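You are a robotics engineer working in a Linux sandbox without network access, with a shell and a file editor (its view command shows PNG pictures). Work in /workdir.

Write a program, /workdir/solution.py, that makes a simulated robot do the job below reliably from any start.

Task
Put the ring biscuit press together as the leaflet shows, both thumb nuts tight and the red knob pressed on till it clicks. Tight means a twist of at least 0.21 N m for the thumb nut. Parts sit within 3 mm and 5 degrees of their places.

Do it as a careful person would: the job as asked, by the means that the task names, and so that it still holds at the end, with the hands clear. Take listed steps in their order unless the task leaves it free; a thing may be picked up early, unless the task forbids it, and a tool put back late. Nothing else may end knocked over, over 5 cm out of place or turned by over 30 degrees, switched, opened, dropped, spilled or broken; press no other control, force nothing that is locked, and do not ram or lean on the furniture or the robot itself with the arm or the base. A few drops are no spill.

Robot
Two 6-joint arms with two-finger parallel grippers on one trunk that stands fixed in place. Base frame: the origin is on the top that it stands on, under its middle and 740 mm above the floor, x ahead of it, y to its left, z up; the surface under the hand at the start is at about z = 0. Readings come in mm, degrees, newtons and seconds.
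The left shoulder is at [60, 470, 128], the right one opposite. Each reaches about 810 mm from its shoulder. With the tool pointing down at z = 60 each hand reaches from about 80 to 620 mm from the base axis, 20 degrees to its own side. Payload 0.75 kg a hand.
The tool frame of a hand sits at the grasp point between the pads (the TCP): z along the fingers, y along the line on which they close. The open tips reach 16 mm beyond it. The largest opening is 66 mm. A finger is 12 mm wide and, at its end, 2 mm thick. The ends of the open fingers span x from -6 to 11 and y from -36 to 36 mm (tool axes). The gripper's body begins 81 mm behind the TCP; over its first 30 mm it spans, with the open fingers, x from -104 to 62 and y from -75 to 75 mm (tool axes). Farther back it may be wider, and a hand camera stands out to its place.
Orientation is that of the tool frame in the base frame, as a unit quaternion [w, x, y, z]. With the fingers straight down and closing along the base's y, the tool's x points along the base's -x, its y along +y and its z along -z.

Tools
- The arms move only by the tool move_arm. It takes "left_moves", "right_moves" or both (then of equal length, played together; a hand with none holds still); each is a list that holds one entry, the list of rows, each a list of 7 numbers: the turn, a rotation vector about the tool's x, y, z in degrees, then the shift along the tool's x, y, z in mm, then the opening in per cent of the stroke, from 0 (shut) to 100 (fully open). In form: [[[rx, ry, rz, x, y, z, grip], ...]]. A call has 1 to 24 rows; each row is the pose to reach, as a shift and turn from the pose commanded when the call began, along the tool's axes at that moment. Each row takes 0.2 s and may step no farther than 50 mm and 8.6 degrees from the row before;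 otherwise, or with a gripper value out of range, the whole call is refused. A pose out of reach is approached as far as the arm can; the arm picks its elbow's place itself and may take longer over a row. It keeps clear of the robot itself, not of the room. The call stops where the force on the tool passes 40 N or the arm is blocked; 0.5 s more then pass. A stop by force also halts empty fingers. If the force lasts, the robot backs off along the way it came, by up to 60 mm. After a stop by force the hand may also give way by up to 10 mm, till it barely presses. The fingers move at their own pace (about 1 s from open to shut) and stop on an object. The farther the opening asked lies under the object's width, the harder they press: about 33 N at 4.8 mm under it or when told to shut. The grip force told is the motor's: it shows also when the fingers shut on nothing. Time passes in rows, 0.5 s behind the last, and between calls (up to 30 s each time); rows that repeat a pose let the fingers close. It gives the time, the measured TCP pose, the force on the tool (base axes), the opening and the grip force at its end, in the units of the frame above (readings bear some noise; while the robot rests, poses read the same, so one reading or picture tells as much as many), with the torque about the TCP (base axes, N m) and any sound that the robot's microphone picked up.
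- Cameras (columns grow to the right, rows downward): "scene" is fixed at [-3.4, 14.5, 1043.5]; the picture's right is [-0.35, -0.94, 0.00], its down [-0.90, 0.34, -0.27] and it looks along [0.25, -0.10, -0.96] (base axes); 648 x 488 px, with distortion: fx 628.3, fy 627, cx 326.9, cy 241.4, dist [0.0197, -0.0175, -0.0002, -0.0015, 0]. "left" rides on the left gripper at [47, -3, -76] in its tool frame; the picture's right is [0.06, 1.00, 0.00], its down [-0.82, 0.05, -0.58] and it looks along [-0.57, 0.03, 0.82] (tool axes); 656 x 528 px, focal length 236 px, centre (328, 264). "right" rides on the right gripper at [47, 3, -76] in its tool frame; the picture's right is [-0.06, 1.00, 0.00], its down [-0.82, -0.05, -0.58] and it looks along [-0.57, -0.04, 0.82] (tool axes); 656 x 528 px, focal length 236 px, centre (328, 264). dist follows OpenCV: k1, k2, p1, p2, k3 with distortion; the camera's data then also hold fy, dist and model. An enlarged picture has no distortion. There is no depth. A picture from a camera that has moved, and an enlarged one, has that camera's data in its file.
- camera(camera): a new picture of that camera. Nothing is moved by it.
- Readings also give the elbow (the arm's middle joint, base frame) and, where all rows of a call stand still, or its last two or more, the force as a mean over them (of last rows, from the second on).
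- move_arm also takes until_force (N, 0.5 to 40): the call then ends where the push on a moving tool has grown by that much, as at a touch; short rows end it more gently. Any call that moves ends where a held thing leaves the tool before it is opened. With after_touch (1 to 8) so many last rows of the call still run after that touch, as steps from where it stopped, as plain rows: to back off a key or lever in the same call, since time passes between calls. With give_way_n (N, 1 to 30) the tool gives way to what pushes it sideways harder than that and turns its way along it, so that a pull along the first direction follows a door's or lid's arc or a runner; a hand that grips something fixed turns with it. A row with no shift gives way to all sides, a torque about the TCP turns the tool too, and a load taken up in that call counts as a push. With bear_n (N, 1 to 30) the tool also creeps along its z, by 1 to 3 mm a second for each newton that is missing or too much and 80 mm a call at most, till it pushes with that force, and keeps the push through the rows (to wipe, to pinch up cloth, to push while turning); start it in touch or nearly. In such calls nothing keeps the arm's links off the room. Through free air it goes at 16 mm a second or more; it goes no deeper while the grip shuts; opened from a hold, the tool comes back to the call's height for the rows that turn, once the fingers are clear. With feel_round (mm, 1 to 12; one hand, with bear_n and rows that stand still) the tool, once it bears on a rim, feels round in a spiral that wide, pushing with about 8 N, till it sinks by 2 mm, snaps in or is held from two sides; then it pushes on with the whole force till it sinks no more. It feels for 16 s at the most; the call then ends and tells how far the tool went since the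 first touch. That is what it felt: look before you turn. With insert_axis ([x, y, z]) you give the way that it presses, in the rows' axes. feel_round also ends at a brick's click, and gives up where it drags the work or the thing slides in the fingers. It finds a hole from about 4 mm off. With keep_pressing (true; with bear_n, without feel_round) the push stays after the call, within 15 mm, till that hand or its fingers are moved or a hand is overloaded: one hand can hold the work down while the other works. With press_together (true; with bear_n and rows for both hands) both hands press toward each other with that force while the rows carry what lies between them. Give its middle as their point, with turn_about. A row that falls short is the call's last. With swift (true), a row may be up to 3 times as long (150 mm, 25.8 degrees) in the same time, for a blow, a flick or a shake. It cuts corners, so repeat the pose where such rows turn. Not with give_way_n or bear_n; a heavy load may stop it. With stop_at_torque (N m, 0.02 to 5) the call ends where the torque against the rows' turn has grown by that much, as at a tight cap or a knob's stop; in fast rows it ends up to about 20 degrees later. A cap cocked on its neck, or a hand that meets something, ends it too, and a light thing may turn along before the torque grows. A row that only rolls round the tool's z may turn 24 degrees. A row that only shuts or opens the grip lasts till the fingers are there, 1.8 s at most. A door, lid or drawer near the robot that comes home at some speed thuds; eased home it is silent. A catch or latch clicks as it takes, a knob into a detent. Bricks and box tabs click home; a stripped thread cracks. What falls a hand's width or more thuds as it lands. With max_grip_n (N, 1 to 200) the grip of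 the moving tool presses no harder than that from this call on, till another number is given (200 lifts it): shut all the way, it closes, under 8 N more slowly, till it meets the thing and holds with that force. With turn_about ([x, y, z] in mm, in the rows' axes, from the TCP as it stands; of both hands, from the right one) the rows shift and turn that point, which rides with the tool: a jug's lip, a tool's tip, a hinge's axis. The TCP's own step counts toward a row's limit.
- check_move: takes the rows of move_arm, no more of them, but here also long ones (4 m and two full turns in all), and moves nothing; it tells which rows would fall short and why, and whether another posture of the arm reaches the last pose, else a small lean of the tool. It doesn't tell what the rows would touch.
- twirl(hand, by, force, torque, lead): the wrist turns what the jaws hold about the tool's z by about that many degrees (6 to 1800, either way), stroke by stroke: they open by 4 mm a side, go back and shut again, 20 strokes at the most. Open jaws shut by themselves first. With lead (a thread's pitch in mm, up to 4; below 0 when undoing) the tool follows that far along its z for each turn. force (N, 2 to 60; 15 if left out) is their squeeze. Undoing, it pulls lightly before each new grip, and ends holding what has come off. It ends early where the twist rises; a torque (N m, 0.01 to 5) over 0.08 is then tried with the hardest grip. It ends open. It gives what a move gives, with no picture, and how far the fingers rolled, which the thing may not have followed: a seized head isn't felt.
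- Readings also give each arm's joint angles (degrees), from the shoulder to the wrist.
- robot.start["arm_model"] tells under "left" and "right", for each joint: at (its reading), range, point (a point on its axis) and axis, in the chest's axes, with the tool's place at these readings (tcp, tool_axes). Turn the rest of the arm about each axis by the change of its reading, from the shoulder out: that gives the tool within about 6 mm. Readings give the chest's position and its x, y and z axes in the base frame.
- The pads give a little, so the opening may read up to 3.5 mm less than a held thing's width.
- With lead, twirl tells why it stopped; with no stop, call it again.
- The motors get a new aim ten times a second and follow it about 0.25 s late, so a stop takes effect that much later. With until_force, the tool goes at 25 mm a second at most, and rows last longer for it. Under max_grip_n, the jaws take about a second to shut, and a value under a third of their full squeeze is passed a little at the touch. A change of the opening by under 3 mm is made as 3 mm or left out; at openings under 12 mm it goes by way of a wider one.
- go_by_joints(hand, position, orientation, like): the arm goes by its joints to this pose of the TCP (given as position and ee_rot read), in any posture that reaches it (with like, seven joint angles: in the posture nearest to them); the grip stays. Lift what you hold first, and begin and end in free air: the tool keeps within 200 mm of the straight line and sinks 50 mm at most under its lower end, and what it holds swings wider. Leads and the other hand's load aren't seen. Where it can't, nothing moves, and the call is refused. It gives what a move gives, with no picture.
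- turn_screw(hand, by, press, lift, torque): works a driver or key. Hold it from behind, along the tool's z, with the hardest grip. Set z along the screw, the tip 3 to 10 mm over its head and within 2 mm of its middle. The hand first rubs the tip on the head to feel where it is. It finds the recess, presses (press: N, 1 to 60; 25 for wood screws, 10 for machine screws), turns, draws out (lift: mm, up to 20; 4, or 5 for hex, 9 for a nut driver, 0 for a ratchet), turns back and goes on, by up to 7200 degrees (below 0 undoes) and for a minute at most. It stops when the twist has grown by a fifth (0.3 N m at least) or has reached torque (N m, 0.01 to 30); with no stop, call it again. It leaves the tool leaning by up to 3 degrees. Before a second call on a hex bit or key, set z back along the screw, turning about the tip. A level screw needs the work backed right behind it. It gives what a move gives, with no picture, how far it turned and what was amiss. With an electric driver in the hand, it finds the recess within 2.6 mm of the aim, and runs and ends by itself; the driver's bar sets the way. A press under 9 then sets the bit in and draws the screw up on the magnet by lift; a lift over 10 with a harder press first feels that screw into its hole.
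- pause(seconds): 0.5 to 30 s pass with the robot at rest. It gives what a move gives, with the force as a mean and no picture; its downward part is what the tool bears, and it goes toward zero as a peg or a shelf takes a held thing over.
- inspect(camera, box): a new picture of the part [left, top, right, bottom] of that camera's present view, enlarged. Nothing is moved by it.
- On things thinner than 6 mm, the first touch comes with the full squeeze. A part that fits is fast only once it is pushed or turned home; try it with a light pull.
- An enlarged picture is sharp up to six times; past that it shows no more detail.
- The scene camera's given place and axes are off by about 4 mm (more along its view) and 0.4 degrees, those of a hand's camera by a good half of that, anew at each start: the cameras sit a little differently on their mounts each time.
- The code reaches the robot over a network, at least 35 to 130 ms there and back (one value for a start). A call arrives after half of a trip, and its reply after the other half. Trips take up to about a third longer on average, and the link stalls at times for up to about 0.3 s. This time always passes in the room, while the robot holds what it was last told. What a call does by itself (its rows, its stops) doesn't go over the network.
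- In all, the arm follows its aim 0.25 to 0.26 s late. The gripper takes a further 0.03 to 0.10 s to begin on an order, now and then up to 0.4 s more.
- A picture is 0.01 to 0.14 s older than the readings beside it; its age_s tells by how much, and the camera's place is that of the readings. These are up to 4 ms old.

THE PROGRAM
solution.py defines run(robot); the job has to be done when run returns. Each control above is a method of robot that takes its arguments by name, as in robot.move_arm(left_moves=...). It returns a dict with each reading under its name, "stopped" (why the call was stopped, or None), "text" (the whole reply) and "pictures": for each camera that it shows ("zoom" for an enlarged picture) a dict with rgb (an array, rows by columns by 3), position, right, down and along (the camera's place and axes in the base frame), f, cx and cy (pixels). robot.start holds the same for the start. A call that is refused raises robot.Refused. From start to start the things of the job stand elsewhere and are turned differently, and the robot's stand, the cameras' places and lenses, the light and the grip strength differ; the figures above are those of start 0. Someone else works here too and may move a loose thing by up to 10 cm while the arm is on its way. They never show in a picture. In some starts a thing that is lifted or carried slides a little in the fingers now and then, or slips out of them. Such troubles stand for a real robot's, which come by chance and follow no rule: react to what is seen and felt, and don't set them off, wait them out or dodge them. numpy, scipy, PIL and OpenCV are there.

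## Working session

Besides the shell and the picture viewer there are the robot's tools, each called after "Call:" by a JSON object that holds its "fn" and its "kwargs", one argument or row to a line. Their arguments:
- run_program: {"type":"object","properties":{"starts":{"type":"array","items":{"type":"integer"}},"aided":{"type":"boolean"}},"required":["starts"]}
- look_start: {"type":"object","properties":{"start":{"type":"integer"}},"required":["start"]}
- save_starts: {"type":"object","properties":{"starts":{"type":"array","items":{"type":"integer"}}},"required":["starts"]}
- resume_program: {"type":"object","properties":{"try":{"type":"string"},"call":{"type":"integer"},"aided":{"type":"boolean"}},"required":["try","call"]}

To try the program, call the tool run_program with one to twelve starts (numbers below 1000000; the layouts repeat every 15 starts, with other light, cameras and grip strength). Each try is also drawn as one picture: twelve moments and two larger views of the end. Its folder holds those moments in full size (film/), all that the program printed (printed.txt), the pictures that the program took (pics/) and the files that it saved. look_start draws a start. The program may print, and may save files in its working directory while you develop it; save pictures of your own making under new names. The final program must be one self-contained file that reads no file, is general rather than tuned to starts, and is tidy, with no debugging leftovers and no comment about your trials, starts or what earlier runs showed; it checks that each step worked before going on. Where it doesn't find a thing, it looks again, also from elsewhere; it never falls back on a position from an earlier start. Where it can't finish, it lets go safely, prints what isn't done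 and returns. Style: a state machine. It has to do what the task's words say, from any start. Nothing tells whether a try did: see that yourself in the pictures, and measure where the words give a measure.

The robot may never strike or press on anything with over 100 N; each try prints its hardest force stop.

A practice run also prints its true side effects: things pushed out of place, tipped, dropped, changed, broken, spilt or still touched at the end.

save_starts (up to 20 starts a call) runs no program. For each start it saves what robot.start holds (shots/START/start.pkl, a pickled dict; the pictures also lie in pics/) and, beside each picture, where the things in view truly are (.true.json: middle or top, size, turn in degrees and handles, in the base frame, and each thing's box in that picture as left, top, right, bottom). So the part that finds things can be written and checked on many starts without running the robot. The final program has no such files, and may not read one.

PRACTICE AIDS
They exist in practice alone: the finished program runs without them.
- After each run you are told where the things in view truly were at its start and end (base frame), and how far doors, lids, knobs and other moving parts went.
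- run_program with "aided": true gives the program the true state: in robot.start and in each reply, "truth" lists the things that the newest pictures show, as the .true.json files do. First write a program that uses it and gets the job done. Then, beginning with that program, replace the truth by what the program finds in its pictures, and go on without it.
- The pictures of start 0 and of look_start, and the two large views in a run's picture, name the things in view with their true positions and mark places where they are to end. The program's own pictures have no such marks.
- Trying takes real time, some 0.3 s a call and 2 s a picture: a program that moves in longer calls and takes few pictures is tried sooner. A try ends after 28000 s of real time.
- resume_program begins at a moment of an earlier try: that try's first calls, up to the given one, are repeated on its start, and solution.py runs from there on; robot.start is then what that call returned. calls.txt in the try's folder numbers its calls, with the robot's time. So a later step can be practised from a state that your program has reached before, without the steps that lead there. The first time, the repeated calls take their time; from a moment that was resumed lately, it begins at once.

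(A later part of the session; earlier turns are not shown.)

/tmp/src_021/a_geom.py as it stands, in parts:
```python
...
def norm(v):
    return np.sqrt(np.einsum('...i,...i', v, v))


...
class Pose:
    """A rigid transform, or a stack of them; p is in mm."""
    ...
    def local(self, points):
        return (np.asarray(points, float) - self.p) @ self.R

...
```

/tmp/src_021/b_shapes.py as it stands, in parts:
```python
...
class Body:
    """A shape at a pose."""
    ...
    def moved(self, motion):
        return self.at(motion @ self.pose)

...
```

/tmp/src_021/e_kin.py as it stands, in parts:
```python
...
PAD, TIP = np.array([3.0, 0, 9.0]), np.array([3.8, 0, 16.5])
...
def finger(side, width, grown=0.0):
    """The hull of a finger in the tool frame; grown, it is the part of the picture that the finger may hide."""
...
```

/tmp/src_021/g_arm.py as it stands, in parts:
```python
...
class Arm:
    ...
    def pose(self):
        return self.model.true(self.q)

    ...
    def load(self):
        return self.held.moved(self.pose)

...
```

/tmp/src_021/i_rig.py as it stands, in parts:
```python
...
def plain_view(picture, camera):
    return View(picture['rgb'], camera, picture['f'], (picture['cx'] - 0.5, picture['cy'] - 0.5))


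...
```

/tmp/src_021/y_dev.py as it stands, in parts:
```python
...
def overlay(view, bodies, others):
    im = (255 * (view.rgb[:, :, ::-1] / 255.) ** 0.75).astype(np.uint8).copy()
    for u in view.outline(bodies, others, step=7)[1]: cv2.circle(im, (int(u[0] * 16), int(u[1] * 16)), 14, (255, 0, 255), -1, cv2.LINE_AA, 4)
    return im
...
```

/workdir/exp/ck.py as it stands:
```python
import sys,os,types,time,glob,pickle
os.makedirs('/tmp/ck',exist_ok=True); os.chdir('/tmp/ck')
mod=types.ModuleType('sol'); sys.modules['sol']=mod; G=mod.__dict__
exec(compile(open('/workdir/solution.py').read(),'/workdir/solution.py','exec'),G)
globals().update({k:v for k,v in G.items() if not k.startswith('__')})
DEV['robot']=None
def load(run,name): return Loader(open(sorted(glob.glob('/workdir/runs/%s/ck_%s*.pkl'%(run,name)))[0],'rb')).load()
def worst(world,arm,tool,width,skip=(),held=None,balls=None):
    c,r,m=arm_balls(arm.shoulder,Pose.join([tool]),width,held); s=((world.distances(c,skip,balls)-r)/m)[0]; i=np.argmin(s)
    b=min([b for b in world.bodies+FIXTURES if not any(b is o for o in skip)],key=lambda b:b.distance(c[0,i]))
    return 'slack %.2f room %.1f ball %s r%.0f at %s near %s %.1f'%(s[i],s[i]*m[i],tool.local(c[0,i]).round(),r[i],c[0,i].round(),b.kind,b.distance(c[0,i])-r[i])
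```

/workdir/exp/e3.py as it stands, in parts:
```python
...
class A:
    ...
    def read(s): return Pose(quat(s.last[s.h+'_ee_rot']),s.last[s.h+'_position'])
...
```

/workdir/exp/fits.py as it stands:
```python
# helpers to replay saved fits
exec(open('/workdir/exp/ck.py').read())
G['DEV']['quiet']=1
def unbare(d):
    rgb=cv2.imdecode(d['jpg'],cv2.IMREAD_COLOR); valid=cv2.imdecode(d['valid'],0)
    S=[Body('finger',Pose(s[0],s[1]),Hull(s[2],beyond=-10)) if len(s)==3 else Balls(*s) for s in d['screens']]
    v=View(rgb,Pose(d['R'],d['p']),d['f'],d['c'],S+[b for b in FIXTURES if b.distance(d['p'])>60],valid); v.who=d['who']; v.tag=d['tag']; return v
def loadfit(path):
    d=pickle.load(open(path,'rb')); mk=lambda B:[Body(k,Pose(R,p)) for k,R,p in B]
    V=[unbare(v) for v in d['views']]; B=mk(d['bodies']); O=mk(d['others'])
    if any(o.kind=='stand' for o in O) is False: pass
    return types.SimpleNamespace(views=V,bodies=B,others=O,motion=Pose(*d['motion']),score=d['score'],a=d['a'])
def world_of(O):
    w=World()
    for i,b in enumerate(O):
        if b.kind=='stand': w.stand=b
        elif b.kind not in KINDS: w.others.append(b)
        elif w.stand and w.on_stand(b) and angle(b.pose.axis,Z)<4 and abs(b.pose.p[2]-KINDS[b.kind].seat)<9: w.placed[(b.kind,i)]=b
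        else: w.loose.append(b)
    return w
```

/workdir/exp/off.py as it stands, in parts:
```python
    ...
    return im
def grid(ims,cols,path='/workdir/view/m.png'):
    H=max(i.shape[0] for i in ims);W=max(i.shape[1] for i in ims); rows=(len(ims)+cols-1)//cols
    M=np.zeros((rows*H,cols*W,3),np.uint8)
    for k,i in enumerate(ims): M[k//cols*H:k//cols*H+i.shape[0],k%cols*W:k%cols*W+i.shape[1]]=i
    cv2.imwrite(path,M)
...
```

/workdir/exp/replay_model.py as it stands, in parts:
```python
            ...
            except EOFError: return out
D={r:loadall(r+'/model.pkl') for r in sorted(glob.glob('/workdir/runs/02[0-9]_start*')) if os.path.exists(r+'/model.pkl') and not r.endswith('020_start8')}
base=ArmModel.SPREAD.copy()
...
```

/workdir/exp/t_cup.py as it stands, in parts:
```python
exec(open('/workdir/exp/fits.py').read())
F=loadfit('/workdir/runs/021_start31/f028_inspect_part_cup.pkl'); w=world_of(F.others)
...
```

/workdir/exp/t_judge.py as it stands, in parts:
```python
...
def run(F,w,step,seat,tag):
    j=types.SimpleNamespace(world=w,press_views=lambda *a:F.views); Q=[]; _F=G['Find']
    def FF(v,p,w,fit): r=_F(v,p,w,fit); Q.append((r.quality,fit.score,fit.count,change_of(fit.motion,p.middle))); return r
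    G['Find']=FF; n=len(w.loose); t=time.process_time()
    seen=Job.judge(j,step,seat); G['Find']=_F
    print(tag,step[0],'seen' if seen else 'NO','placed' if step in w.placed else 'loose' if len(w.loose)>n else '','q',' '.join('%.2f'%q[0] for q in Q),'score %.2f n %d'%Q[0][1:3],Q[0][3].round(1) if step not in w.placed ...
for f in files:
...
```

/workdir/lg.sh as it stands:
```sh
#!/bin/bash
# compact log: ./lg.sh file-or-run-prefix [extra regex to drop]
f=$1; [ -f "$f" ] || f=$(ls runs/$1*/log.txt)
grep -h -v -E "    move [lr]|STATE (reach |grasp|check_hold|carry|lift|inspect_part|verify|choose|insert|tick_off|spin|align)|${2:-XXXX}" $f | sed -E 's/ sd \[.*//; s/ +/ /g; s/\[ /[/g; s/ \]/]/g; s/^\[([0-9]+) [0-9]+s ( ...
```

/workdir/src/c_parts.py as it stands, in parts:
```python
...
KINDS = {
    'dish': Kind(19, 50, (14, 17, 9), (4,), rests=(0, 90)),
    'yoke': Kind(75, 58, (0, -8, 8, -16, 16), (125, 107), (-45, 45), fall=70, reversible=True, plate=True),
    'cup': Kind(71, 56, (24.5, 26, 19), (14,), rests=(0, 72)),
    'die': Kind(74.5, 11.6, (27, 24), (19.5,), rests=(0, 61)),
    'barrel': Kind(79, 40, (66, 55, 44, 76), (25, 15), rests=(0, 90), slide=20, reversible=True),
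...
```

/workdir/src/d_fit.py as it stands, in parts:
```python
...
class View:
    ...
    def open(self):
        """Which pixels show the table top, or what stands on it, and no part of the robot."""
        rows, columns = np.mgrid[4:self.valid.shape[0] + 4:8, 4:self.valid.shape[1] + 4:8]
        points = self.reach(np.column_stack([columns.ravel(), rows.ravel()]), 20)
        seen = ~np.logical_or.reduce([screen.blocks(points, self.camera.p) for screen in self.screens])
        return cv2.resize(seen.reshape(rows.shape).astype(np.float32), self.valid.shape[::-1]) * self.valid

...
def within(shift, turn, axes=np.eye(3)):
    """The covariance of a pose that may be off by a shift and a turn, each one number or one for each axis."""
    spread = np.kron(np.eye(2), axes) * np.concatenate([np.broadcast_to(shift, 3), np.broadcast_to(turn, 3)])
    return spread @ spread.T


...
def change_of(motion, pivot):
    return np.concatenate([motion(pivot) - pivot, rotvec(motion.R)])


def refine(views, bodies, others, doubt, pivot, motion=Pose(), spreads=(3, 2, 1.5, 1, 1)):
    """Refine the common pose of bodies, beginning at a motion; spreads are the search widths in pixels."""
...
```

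```bash
cd /workdir && free -m; cat /sys/fs/cgroup/memory.max /sys/fs/cgroup/memory.events /sys/fs/cgroup/memory.peak 2>/dev/null; dmesg 2>/dev/null | tail -5; df -h /workdir /tmp | cat; du -sh runs /tmp/mock* /tmp/ck 2>/dev/null; ps aux --sort=-rss | head -5 | cut -c1-200; cat /tmp/ma.txt | tail -3; ls -la runs/022_start34 | head -20
```

```text
               total        used        free      shared  buff/cache   available
Mem:            3984         346        3079          13         790        3638
Swap:              0           0           0
Filesystem      Size  Used Avail Use% Mounted on
/dev/vda        252G  7.1G   75G   9% /
/dev/vda        252G  7.1G   75G   9% /
5.2G	runs
47M	/tmp/mock
124M	/tmp/mocka
133M	/tmp/mockb
4.0K	/tmp/ck
USER       PID %CPU %MEM    VSZ   RSS TTY      STAT START   TIME COMMAND
root         1  1.1  0.3  69144 14160 ?        S<Ll 08:18   5:52 /process_api --firecracker-init --addr 0.0.0.0:2024 --max-ws-buffer-size 32768 --block-local-connections --log-vsock-port 5002 --contro
agent    24338  0.0  0.1   7112  4240 ?        R    16:48   0:00 ps aux --sort=-rss
agent      449  0.0  0.0   6208  3680 ?        Ss   08:19   0:02 bash /dev/fd/3
A nut is tight: the twist was read as 0.30 N m.
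The press is put together.
start 11 sim 538 pics 108 calls 350 cpu 73 done 12
total 3980
drwxr-xr-x  4 agent agent    4096 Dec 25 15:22 .
drwxr-xr-x 52 agent agent    4096 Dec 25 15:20 ..
-rw-r--r--  1 agent agent     370 Jan  1  1970 calls.txt
-rw-r--r--  1 agent agent 3045581 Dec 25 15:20 ck_002_survey.pkl
-rw-r--r--  1 agent agent    4848 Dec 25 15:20 ctl.pkl
drwxr-xr-x  2 agent agent    4096 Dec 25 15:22 film
-rw-r--r--  1 agent agent  857614 Jan  1  1970 film.png
-rw-r--r--  1 agent agent     541 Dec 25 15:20 log.txt
-rw-r--r--  1 agent agent    3229 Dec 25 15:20 moves.txt
drwxr-xr-x  2 agent agent    4096 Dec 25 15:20 pics
-rw-r--r--  1 agent agent       0 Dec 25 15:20 printed.txt
-rw-r--r--  1 agent agent  130125 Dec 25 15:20 solution.py
```

```bash
cd /workdir && grep -n "STATE reach_nut" runs/022_start36/log.txt | head -3; awk '/STATE choose \(.bridge/{p=1} p' runs/022_start36/log.txt | W=200 ./lg.sh /dev/stdin | head -5; awk '/STATE reach_nut/{p=1} p' runs/022_start36/log.txt | sed -E 's/ sd \[.*//; s/ +/ /g' | cut -c1-200 | head -70
```

```text
671:[298 592s 1592] STATE reach_nut ('nut', -1)
738:[361 715s 1949] STATE reach_nut ('nut', -1)
786:[401 782s 2121] STATE reach_nut ('nut', -1)
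275 1522 plan nut [375 223 16] tilt 3 left seat cost 0.1 pad [-0 0 12] lean 23 pick q [-34 9 124 -18 28 42] put q [-60 20 70 -6 69 16] at [307.73 -0.22 189]
278 1531 fit f072_inspect_part_nut ['left'] score 0.61 n 264 shift [-1.66 -2.36 -0.81] turn [-0.59 3.1 0.04]
278 1531 truth [375.0, 230.0, 16.0] tilt 0 yaw 90.0 mine-truth [-2.12 -9.18 -0.45] tilt 1.0
278 1531 weigh nut [373 221 16] tilt 1 q 0.60 g 2.9
278 1533 find nut nut [373 220 15] tilt 1 q 0.77 g 2.5 left
[298 592s 1592] STATE reach_nut ('nut', -1)
[299 600s 1600] move l 14 to [300.8 -1.13 227.58] err [ 1.23 -0.57 1.67] [ 0.01 0.07 -0.13] F [-4.8 11.1 -4.6] w 39.1
[301 608s 1614] move r 30 to [ 310.18 -137.85 316.83] err [ 1.69 -2.27 2.63] [ 0.24 -0.16 -0.47] F [-3.3 -3.4 -3.1] w 17.8
[302 608s 1619] fit f078_reach_nut_stand ['left'] score 0.72 n 686 shift [-0.67 3.55 -1.32] turn [-0.23 -0.06 -0.23]
[303 611s 1622] move l 3 to [307.73 -0.22 201.5 ] err [-1.26 -1.29 -1.9 ] [-0.11 -0.05 0.03] F [ 4.6 -12. 3.9] w 39.1
[303 611s 1622] turning left lean 15 first -352.5 arc 135.0
[303 611s 1622] STATE spin ('nut', -1)
[304 612s 1624] move l 1 to [307.73 -0.22 201.5 ] err [ 1.47 0.06 -1.8 ] [-0.01 0.06 0.05] F [-1. 3.8 -1.8] w 39.1
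[306 618s 1639] turned 135.0 twist -0.03 []
[306 618s 1639] STATE spin ('nut', -1)
[307 618s 1640] move l 1 to [307.73 -0.22 201.03] err [-0.86 0.13 1.67] [-0.22 -0.17 0.01] F [ 1.1 -3. 3.6] w 38.2
[309 624s 1655] turned 270.0 twist -0.00 []
[309 624s 1655] STATE spin ('nut', -1)
[310 625s 1656] move l 1 to [307.73 -0.22 200.56] err [ 0.17 -0.06 3.36] [-0.2 -0.18 -0.1 ] F [-5.5 10.7 -4.6] w 38.4
[311 626s 1658] move l 1 to [307.73 -0.22 200.56] err [-0.78 -0.06 -1.48] [-0. 0.19 -0.07] F [ 2.4 -4.5 3.5] w 38.4
[313 632s 1672] turned 405.0 twist -0.02 []
[313 632s 1672] STATE spin ('nut', -1)
[315 637s 1686] turned 540.0 twist -0.00 []
[315 637s 1686] STATE spin ('nut', -1)
[317 643s 1702] turned 675.0 twist -0.05 []
[317 643s 1702] STATE spin ('nut', -1)
[319 648s 1715] turned 810.0 twist -0.01 []
[319 648s 1715] STATE spin ('nut', -1)
[321 653s 1727] turned 945.0 twist -0.01 []
[321 653s 1727] STATE spin ('nut', -1)
[322 654s 1728] move l 1 to [307.73 -0.22 198.22] err [-0.89 0.95 1.87] [-0.21 0.07 -0.22] F [-4.5 10.3 -3.7] w 38.2
[324 660s 1745] turned 1080.0 twist 0.02 []
[324 660s 1745] STATE spin ('nut', -1)
[326 665s 1759] turned 1215.0 twist 0.01 []
[326 665s 1759] STATE spin ('nut', -1)
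[328 670s 1774] turned 1350.0 twist -0.00 []
[328 670s 1774] STATE spin ('nut', -1)
[330 675s 1793] turned 1485.0 twist 0.03 []
[330 675s 1793] STATE spin ('nut', -1)
[332 680s 1809] turned 1620.0 twist 0.02 []
[332 680s 1809] STATE spin ('nut', -1)
[334 685s 1827] turned 1755.0 twist 0.01 []
[334 685s 1827] STATE spin ('nut', -1)
[336 690s 1848] turned 1890.0 twist -0.03 []
[336 690s 1848] STATE spin ('nut', -1)
[337 691s 1852] move l 1 to [307.73 -0.22 194.94] err [1.77 0.66 2.24] [-0.05 -0.26 0.49] F [ 4.4 -6.9 13.3] w 37.6
[338 692s 1857] move l 1 to [307.73 -0.22 194.94] err [0.74 0.88 2.25] [-0.19 -0.39 -0.11] F [ 6.5 -11.3 7.3] w 37.6
[340 697s 1876] turned 2025.0 twist -0.02 []
[340 697s 1876] STATE spin ('nut', -1)
[341 698s 1880] move l 1 to [307.73 -0.22 194.5 ] err [-0.57 0.85 2.74] [ 0.06 -0.14 0.39] F [-4.7 10.9 -1.8] w 37.4
[342 699s 1883] move l 1 to [307.73 -0.22 194.5 ] err [-0.07 0.15 2.58] [-0.23 -0.27 0.12] F [-0.3 -0.3 12.6] w 37.8
[343 701s 1891] TROUBLE spin the hand lost its hold on it: None
[343 701s 1891] STATE recover ('nut', -1)
[344 702s 1894] STATE survey ('nut', -1)
[345 706s 1899] move r 12 to [ 290.04 -419.74 290.52] err [-1.51 -1.7 3.77] [ 1.14 -1.1 0.14] F [4.6 0.3 2.3] w 65.5
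[347 715s 1912] move l 34 to [290.04 419.74 290.52] err [-3.67 -1.29 1.97] [-1.44 -0.8 -0.34] F [3.9 0.5 4.1] w 37.8
[359 715s 1928] fit f079_survey_stand ['scene'] score 0.72 n 799 shift [-5.79 -1.4 -1.52] turn [-0.1 -0.2 -5.15]
[359 715s 1930] fit f080_survey_stand ['left'] score 0.67 n 574 shift [-1.45 -3.04 -0.22] turn [-0.36 0.28 0.28]
[359 715s 1931] fit f081_survey_stand ['right'] score 0.72 n 519 shift [-0.83 0.04 -1.45] turn [-0.25 0.04 0.08]
[359 715s 1933] weigh leaflet [579. 39. 131.] tilt 0 q 0.70 g 8.5
[359 715s 1934] weigh board [ 310. -188. 3.] tilt 0 q 0.91 g 8.6
[359 715s 1934] weigh board [308. 308. 2.] tilt 0 q 0.91 g 8.7
[359 715s 1935] weigh knob [ 340. -188. 24.] tilt 2 q 0.63 g 3.2
[359 715s 1935] weigh nut [246. 324. 17.] tilt 2 q 0.82 g 5.9
[359 715s 1935] world: stand [301. 60. 100.] tilt 0; dish [302. 61. 28.] tilt 0 (e8 t0); yoke [302. 61. 80.] tilt 1 (e8 t0); cup [301. 61. 82.] tilt 0 (e8 t0); die [301. 61. 89.] tilt 1 (e9 t0); barre
[359 715s 1936] STATE audit ('nut', -1)
[361 715s 1947] fit f082_audit_stand ['left'] score 0.69 n 657 shift [ 0.24 -1.38 -0.54] turn [-0.1 0.05 0.28]
[361 715s 1948] fit f083_audit_stand ['right'] score 0.65 n 753 shift [-0.08 0.58 -0.4 ] turn [ 0.01 -0.07 0.08]
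[361 715s 1949] fit f082_audit_bridge ['left', 'right'] score 0.74 n 487 shift [ 0.12 -0.47 -0.36] turn [-0.21 0.01 -0.03]
[361 715s 1949] truth [300.0, 68.0, 176.0] tilt 0 yaw -95.0 mine-truth [ 1.18 -8.5 -0.46] tilt 0.2
[361 715s 1949] STATE search ('nut', -1)
[361 715s 1949] STATE choose ('nut', -1)
[361 715s 1949] STATE reach_nut ('nut', -1)
[363 735s 1959] move l 26 to [291.43 -1.44 228.09] err [-0.19 -2.43 -4.78] [ 0.43 -0.46 0.61] F [-5.5 11.6 -5.3] w 37.8
[364 739s 1963] move r 12 to [ 298.57 -139.07 316.83] err [-1.2 1.01 -3.52] [-0.57 0.4 0.11] F [-3.1 -3.1 -1.6] w 65.5ls: cannot access 'runs//dev/stdin*/log.txt': No such file or directory
```

```bash
cd /workdir && grep -E "^(33[5-9]|34[0-4]) " runs/022_start36/moves.txt | sed -E 's/right[_ ][^|]*\|//g' | cut -c1-520; awk '/STATE reach_nut/{p=1} p' runs/022_start36/log.txt | sed -E 's/ sd \[.*//; s/ +/ /g' | grep -v -E "STATE (spin|search|choose|audit|survey|recover)|weigh|world:|audit_|truth|survey_stand \['(l|r)" | cut -c1-170 | sed -n 36,150p
```

```text
335 spin {'swift': True} [7] clock: 687.3 | left_position: [300.8, 3.9, 198.8] | left_ee_rot: [0.043, 0.898, 0.418, -0.129] | left_force: [-12.5, 3.5, 0.6] | left_ft_torque: [-0.21, -0.21, 0.06] | left_grip_width: 24.8 | left_grasp_force: 26.7 | left_joint angles: [56.9, 33.7, 0.0, 47.4, 15.4, 95.9, -71.3] | left_elbow: [178.0, 289.2, 344.8] |         left joints allow a turn about the tool's z of: [100.0, -240.0] | chest position: [-0.1, 0.1, 128.0] | chest axes: [[1.0, 0.0, 0.0], [0.0, 1.0, 0.0], [0.0, 0.0, 1.0]]
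336 spin {'swift': True} [7] clock: 690.0 | left_position: [319.0, 17.5, 198.9] | left_ee_rot: [0.127, -0.053, 0.99, 0.025] | left_force: [-3.7, 9.9, -2.8] | left_ft_torque: [-0.1, 0.04, -0.06] | left_grip_width: 37.8 | left_grasp_force: 0.0 | left_joint angles: [65.7, 33.0, 0.0, 48.5, -14.6, 95.7, 69.9] | left_elbow: [148.0, 275.9, 346.9] |         left joints allow a turn about the tool's z of: [240.0, -100.0] | chest position: [-0.1, 0.1, 128.0] | chest axes: [[1.0, 0.0, 0.0], [0.0, 1.0, 0.0], [0.0, 0.0, 1.0]]
337 spin {} [2] clock: 691.0 | left_position: [319.0, 17.6, 198.6] | left_ee_rot: [0.127, -0.058, 0.99, 0.027] | left_force: [4.4, -6.9, 13.3] | left_ft_torque: [0.08, 0.13, 0.02] | left_grip_width: 37.6 | left_grasp_force: 0.0 | left_joint angles: [65.8, 33.3, 0.0, 48.0, -14.9, 96.2, 70.6] | left_elbow: [147.9, 274.0, 345.9] |         left joints allow a turn about the tool's z of: [240.0, -100.0] | chest position: [-0.1, 0.1, 128.0] | chest axes: [[1.0, 0.0, 0.0001], [0.0, 1.0, 0.0], [-0.0001, 0.0, 1.0]]
338 spin {} [2] clock: 692.1 | left_position: [318.0, 17.8, 198.6] | left_ee_rot: [0.128, -0.053, 0.99, 0.025] | left_force: [6.5, -11.3, 7.3] | left_ft_torque: [0.19, 0.01, 0.04] | left_grip_width: 37.6 | left_grasp_force: 0.1 | left_joint angles: [65.9, 32.7, 0.0, 49.0, -14.8, 95.4, 70.3] | left_elbow: [147.0, 276.1, 348.0] |         left joints allow a turn about the tool's z of: [240.0, -100.0] | chest position: [-0.1, 0.1, 128.0] | chest axes: [[1.0, 0.0, 0.0], [0.0, 1.0, 0.0], [0.0, 0.0, 1.0]]
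339 spin {'swift': True} [7] clock: 694.3 | left_position: [299.0, 4.8, 198.9] | left_ee_rot: [0.039, 0.898, 0.418, -0.132] | left_force: [-12.1, 6.9, -0.2] | left_ft_torque: [-0.27, -0.26, 0.11] | left_grip_width: 25.6 | left_grasp_force: 27.4 | left_joint angles: [57.0, 33.7, 0.0, 47.3, 15.6, 96.4, -71.1] | left_elbow: [178.0, 288.9, 344.9] |         left joints allow a turn about the tool's z of: [100.0, -240.0] | chest position: [-0.1, 0.1, 128.0] | chest axes: [[1.0, 0.0, 0.0], [0.0, 1.0, 0.0], [0.0, 0.0, 1.0]
340 spin {'swift': True} [7] clock: 697.0 | left_position: [317.1, 18.2, 198.6] | left_ee_rot: [0.126, -0.051, 0.99, 0.025] | left_force: [-3.8, 9.4, -3.6] | left_ft_torque: [-0.13, 0.09, -0.05] | left_grip_width: 37.6 | left_grasp_force: 0.1 | left_joint angles: [65.9, 32.6, 0.0, 49.0, -14.6, 95.6, 69.9] | left_elbow: [147.0, 277.0, 349.0] |         left joints allow a turn about the tool's z of: [240.0, -100.0] | chest position: [-0.1, 0.1, 128.0] | chest axes: [[1.0, 0.0, 0.0], [0.0, 1.0, 0.0], [0.0, 0.0, 1.0]]
341 spin {} [2] clock: 698.0 | left_position: [316.7, 17.8, 198.7] | left_ee_rot: [0.126, -0.057, 0.99, 0.028] | left_force: [-4.7, 10.9, -1.8] | left_ft_torque: [-0.14, -0.07, -0.05] | left_grip_width: 37.4 | left_grasp_force: 0.0 | left_joint angles: [65.9, 33.1, 0.0, 48.2, -14.6, 96.3, 70.6] | left_elbow: [147.0, 274.9, 347.1] |         left joints allow a turn about the tool's z of: [240.0, -100.0] | chest position: [-0.1, 0.1, 128.0] | chest axes: [[1.0, 0.0, 0.0], [0.0, 1.0, 0.0], [0.0, 0.0, 1.0]]
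342 spin {} [2] clock: 699.0 | left_position: [317.2, 17.1, 198.5] | left_ee_rot: [0.127, -0.055, 0.99, 0.025] | left_force: [-0.3, -0.3, 12.6] | left_ft_torque: [0.17, 0.05, 0.09] | left_grip_width: 37.8 | left_grasp_force: 1.5 | left_joint angles: [65.9, 32.9, 0.0, 48.7, -14.6, 95.7, 70.5] | left_elbow: [146.9, 276.0, 347.8] |         left joints allow a turn about the tool's z of: [240.0, -100.0] | chest position: [-0.1, 0.1, 128.0] | chest axes: [[1.0, 0.0, 0.0001], [0.0, 1.0, 0.0], [-0.0001, 0.0, 1.0]]
343 spin {'swift': True} [4] clock: 700.9 | left_position: [309.8, 2.7, 197.3] | left_ee_rot: [0.114, 0.382, 0.916, -0.051] | left_force: [8.4, -27.5, 6.3] | left_ft_torque: [0.26, -0.16, 0.26] | left_grip_width: 22.9 | left_grasp_force: 26.8 | left_joint angles: [63.4, 25.6, 0.0, 61.0, -4.1, 79.8, 18.3] | left_elbow: [142.0, 306.0, 373.0] |         left joints allow a turn about the tool's z of: [190.0, -150.0] | chest position: [-0.1, 0.1, 128.0] | chest axes: [[1.0, 0.0, 0.0], [0.0, 1.0, 0.0001], [0.0, -0.0001, 
344 recover {} [1] clock: 702.3 | left_position: [308.1, 2.7, 197.1] | left_ee_rot: [0.111, 0.384, 0.915, -0.052] | left_force: [1.5, -2.6, 2.3] | left_ft_torque: [0.17, 0.03, -0.01] | left_grip_width: 37.8 | left_grasp_force: 0.0 | left_joint angles: [63.5, 25.4, 0.0, 61.2, -3.8, 79.9, 18.2] | left_elbow: [142.1, 307.0, 373.1] |         left joints allow a turn about the tool's z of: [190.0, -150.0] | chest position: [-0.1, 0.1, 128.0] | chest axes: [[1.0, 0.0, 0.0], [0.0, 1.0, 0.0], [0.0, 0.0, 1.0]]
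[363 735s 1959] move l 26 to [291.43 -1.44 228.09] err [-0.19 -2.43 -4.78] [ 0.43 -0.46 0.61] F [-5.5 11.6 -5.3] w 37.8
[364 739s 1963] move r 12 to [ 298.57 -139.07 316.83] err [-1.2 1.01 -3.52] [-0.57 0.4 0.11] F [-3.1 -3.1 -1.6] w 65.5
[365 739s 1965] fit f084_reach_nut_stand ['left'] score 0.67 n 649 shift [-1.76 1.77 -1.09] turn [-0.16 -0.12 0.02]
[366 741s 1968] move l 3 to [296.12 -1.44 194.5 ] err [ 2.27 -0.38 2.46] [-0.01 -0.78 -0.03] F [ 5.8 -11.6 7.5] w 37.6
[366 741s 1968] turning left lean 10 first -0.0 arc 127.5
[367 742s 1971] move l 1 to [296.12 -1.44 194.5 ] err [ 2.22 -0.02 2.59] [-0.38 -0.1 0.3 ] F [ 4.7 -8. 7.1] w 37.6
[368 743s 1975] move l 1 to [296.12 -1.44 194.5 ] err [2.33 0.08 2.59] [-0.38 -0.22 0.3 ] F [ 4.3 -6.7 7.3] w 37.6
[370 748s 1992] turned 2076.0 twist -0.03 []
[371 749s 1995] move l 1 to [296.12 -1.44 194.5 ] err [5.07 2.74 2.65] [-0.07 -0.56 0.66] F [-1. 7.3 1.9] w 38.2
[372 750s 1999] move l 1 to [296.12 -1.44 194.5 ] err [4.96 2.83 2.46] [-0.18 -0.56 0.65] F [ 9. -8.9 20.6] w 38.2
[372 750s 1999] turned 2076.0 twist 0.03 []
[372 750s 1999] STATE tighten ('nut', -1)
[374 752s 2008] move l 3 to [296.12 -1.44 194.5 ] err [ 0.38 -3.86 2.51] [-1.32 -0.63 0.07] F [ 13. -20.4 10.8] w 26.2
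[375 754s 2014] move l 3 to [296.12 -1.44 194.5 ] err [-1.51 -4.91 2.31] [-1.17 -0.11 -0.25] F [ 10.2 -17.8 11.6] w 26.2
[376 755s 2019] move l 3 to [296.12 -1.44 194.5 ] err [-3.33 -5.27 1.94] [-1.26 -0.16 -0.45] F [ 6.9 -13. 10.3] w 26.2
[377 756s 2025] move l 3 to [296.12 -1.44 194.5 ] err [-5.06 -5.52 2.02] [-1.14 0.36 -0.55] F [-3.8 2.3 2.4] w 26.2
[378 758s 2030] move l 3 to [296.12 -1.44 194.5 ] err [-6.68 -5.31 2.18] [-0.82 0.47 -0.58] F [-4.2 3.9 3.8] w 26.2
[379 760s 2037] turned 2186.0 twist -0.20 [ 0.1 -0. -0. -0.02 0. ]
[380 761s 2040] move l 1 to [296.12 -1.44 194.5 ] err [ 5.57 0.59 -5.78] [ 0.47 0.11 -0.32] F [ 7.5 -0.4 -5.3] w 38.0
[381 762s 2043] move l 1 to [296.12 -1.44 194.5 ] err [ 2.41 1.15 -5.21] [ 0.46 0.12 -0.2 ] F [ 13.3 -15. 4.2] w 37.6
[381 762s 2043] turned 2186.0 twist -0.20 [ 0.1 -0. -0. -0.02 0. ]
[381 762s 2043] STATE tighten ('nut', -1)
[383 765s 2051] move l 3 to [296.12 -1.44 194.5 ] err [-1.35 -1.35 -3.55] [0.14 0.27 1.01] F [ 11.7 -14.2 2.9] w 0.0
[383 765s 2051] TROUBLE tighten the hand lost its hold on it: None
[385 770s 2068] move r 12 to [ 290.04 -419.74 290.52] err [-0.22 0.85 1.68] [ 0.51 -0.71 0.04] F [4.1 0.8 3. ] w 65.5
[387 782s 2087] move l 43 to [290.04 419.74 290.52] err [-5.21 -4.64 1.88] [-1.96 0.18 -0.65] F [ 4.7 -0.7 2.8] w 38.0
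[399 782s 2102] fit f085_survey_stand ['scene'] score 0.69 n 805 shift [-4.54 -1.47 -1.41] turn [-0.15 -0.19 -3.11]
[401 782s 2121] STATE reach_nut ('nut', -1)
[403 803s 2130] move l 27 to [283.37 -3.25 228.09] err [-11.95 -8.44 -4.36] [ 0.26 -0.19 -0.53] F [-4.8 12.2 -6.3] w 38.0
[404 806s 2133] move r 12 to [ 326.01 -134.95 316.83] err [-0.15 2.59 -6.05] [-1.03 0.63 0.13] F [-4. -3.8 -3. ] w 65.5
[405 806s 2136] fit f090_reach_nut_stand ['left'] score 0.63 n 547 shift [-1.17 1.75 -0.97] turn [-0.3 -0.28 0.15]
[406 810s 2140] move l 6 to [288.02 -2.64 194.5 ] err [-7.17 -4.06 2.59] [-0.83 -0.25 -0.73] F [ 3.5 -12.4 8.3] w 37.8
[406 810s 2140] turning left lean 10 first -352.5 arc 135.0
[407 811s 2142] move l 1 to [288.02 -2.64 194.5 ] err [-2.99 -1.1 2.74] [-0.34 -0.11 -0. ] F [-7.7 9.9 1.5] w 38.0
[408 812s 2145] move l 1 to [288.02 -2.64 194.5 ] err [-2.78 -1.09 2.63] [-0.23 0.01 0.01] F [-7.7 7.2 5. ] w 38.0
[408 812s 2145] turned 2186.0 twist 0.08 []
[408 812s 2145] STATE tighten ('nut', -1)
[410 814s 2156] move l 3 to [288.02 -2.64 194.5 ] err [-2.16 -2.9 2.24] [-0.59 0.21 -0.28] F [ 2.6 -15.4 9.5] w 26.5
[411 816s 2161] move l 3 to [288.02 -2.64 194.5 ] err [-2.82 -2.98 2.14] [-0.8 0. -0.2] F [ 1.9 -13.9 6.8] w 26.5
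[412 817s 2166] move l 3 to [288.02 -2.64 194.5 ] err [-3.21 -2.96 2.2 ] [-0.29 0.4 -0.31] F [ -0.3 -12.4 7.6] w 26.5
[413 819s 2170] move l 3 to [288.02 -2.64 194.5 ] err [-3.54 -2.8 2.11] [-0.69 0.41 -0.66] F [-8.9 5.3 1.1] w 26.5
[414 820s 2175] move l 3 to [288.02 -2.64 194.5 ] err [-4.27 -2.86 1.93] [-0.42 0.47 -0.26] F [-10.1 7.5 1.1] w 26.5
[415 822s 2179] move l 3 to [288.02 -2.64 194.5 ] err [-4.34 -2.7 1.93] [-0.29 0.52 -0.41] F [-10. 6.9 1.8] w 26.5
[416 825s 2190] turned 2318.0 twist -0.11 [0.06 0.05 0.02 0.01 0.05 0.1 ]
[417 826s 2193] move l 2 to [288.02 -2.64 194.5 ] err [15.31 3.9 -1.02] [-0.12 -1.04 0.93] F [ 14.2 -18.3 7.7] w 36.5
[418 827s 2197] move l 2 to [288.02 -2.64 194.5 ] err [9.32 3.98 0.2 ] [ 0.32 -0.44 0.62] F [ 12. -10.3 4.9] w 37.0
[418 827s 2197] turned 2318.0 twist -0.11 [0.06 0.05 0.02 0.01 0.05 0.1 ]
[418 827s 2197] STATE tighten ('nut', -1)
[420 830s 2206] move l 3 to [288.02 -2.64 194.5 ] err [5.96 3.48 3.9 ] [-0.22 -0.28 1.25] F [10.7 -8.6 7.2] w 0.0
[420 830s 2206] TROUBLE tighten the hand lost its hold on it: None
[422 835s 2227] move r 12 to [ 290.04 -419.74 290.52] err [-1.33 -0.84 1.04] [ 0.76 -1.01 0.17] F [4. 1.1 3.2] w 65.5
[424 848s 2251] move l 43 to [290.04 419.74 290.52] err [-5.82 -4.25 0.2 ] [-1.97 0.49 -0.66] F [ 5. -0.8 2.6] w 38.0
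[436 848s 2271] fit f091_survey_stand ['scene'] score 0.69 n 802 shift [-2.15 0.3 -1.61] turn [-0.14 -0.16 -0.88]
[438 848s 2293] STATE reach_nut ('nut', -1)
[440 870s 2304] move l 27 to [283.37 -3.25 228.09] err [-8.49 -7.46 -6.71] [ 0.27 -0.17 -0.53] F [-5. 13.2 -6. ] w 38.0
[441 873s 2308] move r 12 to [ 326.01 -134.95 316.83] err [-1.94 3.56 -5.11] [-1.14 0.24 0.25] F [-3.9 -4.2 -4.3] w 65.5
[442 873s 2310] fit f096_reach_nut_stand ['left'] score 0.61 n 557 shift [-3.06 1.88 -1.36] turn [-0.26 -0.21 -0.46]
[443 876s 2314] move l 3 to [288.02 -2.64 194.5 ] err [-4.9 -2.85 3.08] [-0.47 -0.26 -0.18] F [ 3.8 -12. 7.4] w 37.8
[443 876s 2314] turning left lean 10 first -352.5 arc 135.0
[444 877s 2318] move l 1 to [288.02 -2.64 194.5 ] err [-4.52 -1.82 3.47] [-0.38 0.08 -0.16] F [-5.2 5.1 5.3] w 37.4
[445 878s 2322] move l 1 to [288.02 -2.64 194.5 ] err [-4.32 -2.24 3.3 ] [-0.6 0.07 -0.29] F [-3.8 -5.2 18.1] w 38.2
[445 878s 2322] turned 2318.0 twist 0.02 []
[445 878s 2322] STATE tighten ('nut', -1)
[447 881s 2333] move l 3 to [288.02 -2.64 194.5 ] err [-2.14 -4.13 3.04] [-0.96 -0.21 0.05] F [ 2.3 -16.5 9.9] w 26.9
[448 882s 2339] move l 3 to [288.02 -2.64 194.5 ] err [-3.95 -3.33 3.17] [-0.76 0.12 0.24] F [ -0.5 -12.7 9.4] w 26.5
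[449 884s 2345] move l 3 to [288.02 -2.64 194.5 ] err [-4.01 -3.14 3.12] [-0.69 0.57 -0.12] F [ -1.2 -10.6 9.6] w 26.5
[450 885s 2351] move l 3 to [288.02 -2.64 194.5 ] err [-3.93 -3.02 3.16] [-0.67 0.46 0.3 ] F [-2.6 -7.5 2.3] w 26.5
[451 886s 2359] move l 3 to [288.02 -2.64 194.5 ] err [-3.7 -3.12 2.88] [-0.76 0.57 0.13] F [-1.8 -9.4 6.7] w 26.5
[452 888s 2367] move l 3 to [288.02 -2.64 194.5 ] err [-3.57 -3.03 2.84] [-0.34 0.5 0.35] F [-6.9 3.8 3.2] w 26.5
[453 889s 2373] move l 3 to [288.02 -2.64 194.5 ] err [-3.51 -2.91 2.91] [-0.47 0.59 0.23] F [-9.5 7.8 3.3] w 26.5
[454 891s 2380] move l 3 to [288.02 -2.64 194.5 ] err [-3.77 -2.95 3.05] [-0.46 0.57 0.35] F [-11.4 6.1 3.2] w 26.5
[455 892s 2387] move l 3 to [288.02 -2.64 194.5 ] err [-3.46 -1.7 3.14] [-0.33 0.92 0.87] F [-10.5 7. 3.9] w 26.9
[456 894s 2393] move l 3 to [288.02 -2.64 194.5 ] err [-2.71 -0.67 2.98] [0.26 0.93 0.17] F [-11.4 11.7 2.3] w 27.1
[457 895s 2399] move l 3 to [288.02 -2.64 194.5 ] err [-2.26 -0.85 2.97] [ 0.14 0.69 -0.4 ] F [-8.8 6.7 5.8] w 26.7
[458 897s 2404] move l 3 to [288.02 -2.64 194.5 ] err [-1.43 -0.44 3.31] [0.2 0.91 0.42] F [-13.8 13.8 2.6] w 26.2
[459 898s 2411] move l 3 to [288.02 -2.64 194.5 ] err [-0.58 0.03 2.97] [0.21 0.7 0.83] F [-12.4 13.3 2.3] w 26.5
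[461 901s 2417] move l 3 to [290.68 1.22 228.09] err [ 6.06 1.96 -5.13] [0.64 0.26 0.17] F [-7.5 10.6 -6.2] w 38.4
[461 901s 2417] turned 2318.0 twist 0.03 [0.12 0.2 0.15 0.21 0.12 0.21 0.19 0.25 0.41 0.21 0.08 0.25 0.34]
[461 901s 2417] STATE check_nut ('nut', -1)
[463 901s 2420] fit f097_check_nut_stand ['left'] score 0.71 n 510 shift [-2.47 -8.01 0.64] turn [ 0.24 -0.25 -0.26]
[463 901s 2421] fit f098_check_nut_stand ['right'] score 0.64 n 773 shift [-2.36 -0.79 0.83] turn [0.06 0.36 0.02]
[463 901s 2422] fit f097_check_nut_nut ['left', 'right'] score 0.71 n 170 shift [-0.24 0.43 -0.73] turn [-0.39 -0.01 -0. ]
[463 901s 2422] STATE tick_off ('nut', -1)
[463 901s 2423] plan nut [246. 324. 16.] tilt 1 left seat cost 0.3 pad [-0. 0. 12.] lean 23 pick q [-22. -14. 151. -33. 36. 88.] put q [-55. -1. 98. 1. 61. -3.] at [305.3
[463 901s 2423] STATE reach ('nut', 1)
[464 909s 2429] move l 20 to [243.83 342.01 66.69] err [ 1.71 1.09 -0.58] [-0.68 -0.07 0.02] F [0.7 0.8 3.4] w 43.5
[464 909s 2429] STATE inspect_part ('nut', 1)
[466 909s 2432] fit f100_inspect_part_nut ['left'] score 0.59 n 309 shift [2.21 2.94 1.36] turn [0.18 1.1 0.02]
[466 909s 2433] find nut nut [249. 325. 15.] tilt 1 q 0.83 g 2.8 left
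[466 909s 2433] STATE grasp ('nut', 1)
[467 912s 2436] move l 2 to [247.85 335.63 44.9 ] err [ 0.56 -0.25 0.35] [-0.22 -0.3 -0.57] F [1.4 0.9 2.5] w 43.5
[468 914s 2437] move l 3 to [248.6 327.58 24.44] err [-0.11 -0.76 0.22] [ 0.01 -0.4 -1.03] F [0.8 0.5 4.5] w 43.5
[469 915s 2439] move l 1 to [248.7 326.48 21.65] err [ 0.31 -0.95 1.53] [-0.15 -0.44 -0.36] F [-2.7 4.2 13.8] w 43.9
[470 916s 2441] STATE lift ('nut', 1)
[471 918s 2444] move l 7 to [249.22 324.6 73.3 ] err [0.11 0.89 0.97] [ 0.15 -0.46 0.14] F [ 0.3 -0.2 -5.8] w 26.2
[471 918s 2444] STATE check_hold ('nut', 1)
[472 918s 2446] fit f101_check_hold_nut ['left'] score 0.65 n 195 shift [ 2.98 -2.15 -0.27] turn [-0.12 0.6 -0.36]
[472 918s 2446] fit f101_check_hold_nut ['left'] score 0.68 n 195 shift [ 2.83 -2.43 6.52] turn [-0.39 0.65 0. ]
[472 918s 2447] fit f101_check_hold_nut ['left'] score 0.66 n 193 shift [ 2.74 -2.96 13.14] turn [-0.7 0.58 -0. ]
[472 918s 2447] in hand: pad [-0.53 -2.8 13.9 ] axis [-0.38 0.02 -0.92]
[472 918s 2447] STATE carry ('nut', 1)
[473 924s 2456] move l 15 to [302.76 118.88 225.9 ] err [-0.86 0.12 -3.62] [ 0.63 -0.22 0.45] F [-4. 4.5 -4.3] w 26.2
[474 929s 2463] move r 17 to [209.73 21.09 324.33] err [-4.91 2.48 -1.26] [-0.11 -0.55 0.39] F [-1.7 -7.5 -4.6] w 65.5
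[474 929s 2463] STATE align ('nut', 1)
[476 929s 2466] fit f102_align_stand ['left'] score 0.63 n 474 shift [4.09 4.04 0.87] turn [ 0.17 0.25 -0.3 ]
[476 929s 2467] fit f103_align_stand ['right'] score 0.55 n 1021 shift [-2.67 -0.85 0.12] turn [0.12 0.63 0.1 ]
[476 929s 2468] fit f102_align_nut ['left', 'right'] score 0.81 n 86 shift [ 0.47 -0.45 -0.81] turn [-0.59 -0.74 -0.13]
[476 929s 2469] fit f102_align_nut ['left', 'right'] score 0.81 n 86 shift [ 0.44 -0.76 6.03] turn [-0.86 -0.58 -0.03]
[476 929s 2469] in hand: pad [-1.16 -2.88 14.73] axis [-0.37 0.01 -0.93]
[476 929s 2469] STATE insert ('nut', 1)
[477 934s 2474] move l 1 to [302.32 119.3 220.73] err [ 2.73 0.83 -0.46] [ 0.41 -0.76 0.02] F [-3.6 4.1 -4. ] w 26.2
[478 934s 2475] move l 1 to [302.32 119.3 219.23] err [ 0.4 -0.23 0.83] [0.15 0.01 0.04] F [ 3.3 -5.2 -0.4] w 26.2
[479 936s 2480] move l 6 to [302.32 119.3 207.73] err [-0.88 0.37 0.73] [0.05 0.06 0.02] F [ 2.9 -2.7 2.2] w 26.2
[479 936s 2480] gate 11 offset [0. 0. 0.] height 4.7 True
[480 938s 2483] move l 1 to [302.32 119.3 201.73] err [-0.27 0.56 2.23] [ 0.08 -0.06 0.2 ] F [-2.3 2.3 13.5] w 26.2
```

```bash
cd /workdir && cat > exp/t_mount.py <<'EOF'
exec(open('/workdir/exp/fits.py').read())
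ims=[]
for r in sorted(glob.glob('/workdir/runs/02[0-9]_start*')):
    r=os.path.basename(r)
    try: j=load(r,'002')
    except Exception as e: print(r,'no',e); continue
    for arm in j.rig.arms:
        view=plain_view(j.rig.firsts[arm.side],arm.told_mount); F=[Body('finger',Pose(),finger(s,arm.width)) for s in(1,-1)]
        fit=refine([view],F,(),within(1.5,0.3),PAD,spreads=(6,4,2.5,1.5,1,1)); 
        # offsets of held parts along closing axis
        ys=[]
        for f in sorted(glob.glob('/workdir/runs/%s/f*check_hold*.pkl'%r)):
            d=pickle.load(open(f,'rb'))
            if d['views'][0]['who']!=arm.side or d['score']<0.45: continue
            k,R,p=d['bodies'][0]; b=Body(k,Pose(R,p)).moved(Pose(*d['motion']))
            S=[Pose(s[0],s[1]) for s in d['views'][0]['screens'] if len(s)==3]; T=min(S,key=lambda s:norm(s.p-b.middle))
            q=b.pose.local(T(PAD)); c=b.pose(Z*q[2]) if not KINDS[k].plate else b.pose(X*q[0]+Z*5); ys.append(T.local(c)[1])
        print(r,arm.side[0],'score %.2f n %d'%(fit.score,fit.count),change_of(fit.motion,PAD),'sd',np.sqrt(np.diag(fit.doubt))[:3],'held y %.1f'%np.median(ys or [np.nan]))
        if r.endswith('36'):
            view.camera=arm.mount; ims.append(overlay(view,F,[]))
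cv2.imwrite('/workdir/view/m.png',np.hstack(ims))
EOF
export OMP_NUM_THREADS=1 OPENBLAS_NUM_THREADS=1; python exp/t_mount.py
```

```text
020_start12 l score 0.90 n 78 [-0.07 -0.32  0.99  0.01  0.    0.01] sd [0.2  0.19 0.61] held y -0.0
020_start12 r score 0.91 n 80 [ 1.28  0.59 -0.86  0.08  0.   -0.18] sd [0.18 0.17 0.49] held y -0.1
020_start14 l score 0.94 n 79 [ 0.41  0.45 -0.88 -0.06  0.02  0.14] sd [0.18 0.17 0.5 ] held y 0.1
020_start14 r score 0.97 n 79 [ 0.51 -0.03  0.35  0.    0.01 -0.03] sd [0.17 0.16 0.48] held y -0.1
020_start7 l score 0.98 n 79 [ 0.48 -0.87 -0.51 -0.01 -0.    0.07] sd [0.17 0.16 0.48] held y -0.0
020_start7 r score 0.79 n 79 [-0.92  0.62 -0.28  0.07  0.   -0.19] sd [0.24 0.24 0.69] held y 0.6
020_start8 l score 0.94 n 79 [ 0.83  0.3  -1.04 -0.05  0.02  0.12] sd [0.19 0.17 0.51] held y 0.1
020_start8 r score 0.68 n 79 [-0.48  0.39  0.49 -0.08  0.01  0.16] sd [0.39 0.41 1.17] held y -0.8
021_start30 l score 0.94 n 79 [ 0.43 -1.19 -0.43  0.04  0.   -0.02] sd [0.19 0.18 0.55] held y -0.0
021_start30 r score 0.97 n 79 [-0.85  1.14 -1.67 -0.03  0.03  0.02] sd [0.18 0.17 0.49] held y 0.0
021_start31 l score 0.97 n 79 [ 0.08  0.26  0.32 -0.04 -0.01  0.11] sd [0.18 0.17 0.49] held y 0.1
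021_start31 r score 0.30 n 79 [ 0.14  0.56 -0.16  0.   -0.   -0.01] sd [0.51 0.38 1.26] held y 1.6
021_start32 l score 0.97 n 80 [ 0.2  -0.26 -1.59 -0.03  0.02  0.09] sd [0.18 0.17 0.49] held y -0.0
021_start32 r score 0.71 n 79 [-0.74  0.92 -0.66  0.1  -0.   -0.23] sd [0.29 0.28 0.8 ] held y 1.1
021_start33 l score 0.64 n 77 [-0.84 -0.14  0.28  0.02 -0.   -0.06] sd [0.41 0.43 1.22] held y 0.5
021_start33 r score 0.95 n 77 [-0.89  0.31  1.27 -0.02  0.03  0.  ] sd [0.19 0.18 0.54] held y -0.0
022_start34 l score 0.91 n 79 [-1.01  0.56 -0.82  0.03  0.03 -0.03] sd [0.19 0.18 0.57] held y nan
022_start34 r score 0.97 n 79 [-1.59  0.06 -1.17 -0.03  0.02  0.03] sd [0.18 0.17 0.49] held y nan
022_start35 l score 0.77 n 79 [ 1.44  0.22  0.63  0.03 -0.02 -0.04] sd [0.27 0.26 0.83] held y 0.9
022_start35 r score 0.32 n 79 [ 0.98 -1.37 -0.13 -0.01 -0.01  0.04] sd [0.4  0.37 1.12] held y 2.6
022_start36 l score 0.52 n 79 [-0.5  -0.35 -1.15 -0.04  0.    0.08] sd [0.28 0.26 0.83] held y 2.8
022_start36 r score 0.97 n 79 [-0.74  0.61 -0.03 -0.07  0.02  0.1 ] sd [0.18 0.17 0.51] held y -0.1
022_start39 l score 0.94 n 79 [-0.81  1.21 -1.25 -0.05  0.01  0.1 ] sd [0.18 0.17 0.49] held y 0.1
022_start39 r score 0.50 n 79 [-0.17  1.32  0.31 -0.    0.   -0.02] sd [0.25 0.21 0.81] held y -0.0
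022_start40 l score 0.70 n 79 [-1.07  1.23 -0.55  0.02  0.01 -0.04] sd [0.39 0.43 1.16] held y nan
022_start40 r score 0.34 n 79 [ 0.16  0.44 -0.17  0.   -0.01 -0.02] sd [0.31 0.26 0.93] held y nan
022_start41 l score 0.96 n 77 [-1.52  0.41  1.49  0.01 -0.01  0.01] sd [0.2  0.19 0.57] held y -0.0
022_start41 r score 0.92 n 77 [ 0.97  0.89  1.81 -0.04 -0.    0.1 ] sd [0.2  0.2  0.63] held y -0.0
022_start43 l score 0.45 n 79 [ 0.09 -1.56 -0.28 -0.01 -0.01  0.05] sd [0.26 0.22 0.82] held y 2.6
022_start43 r score 0.29 n 79 [ 0.68  0.41  0.22  0.01  0.01 -0.03] sd [0.45 0.63 1.24] held y -3.2
022_start46 l score 0.94 n 79 [ 1.24 -1.54  0.79 -0.02  0.    0.12] sd [0.18 0.17 0.53] held y -0.0
022_start46 r score 0.46 n 79 [ 0.19  0.45 -0.33 -0.01 -0.01  0.01] sd [0.26 0.22 0.86] held y -2.6
```

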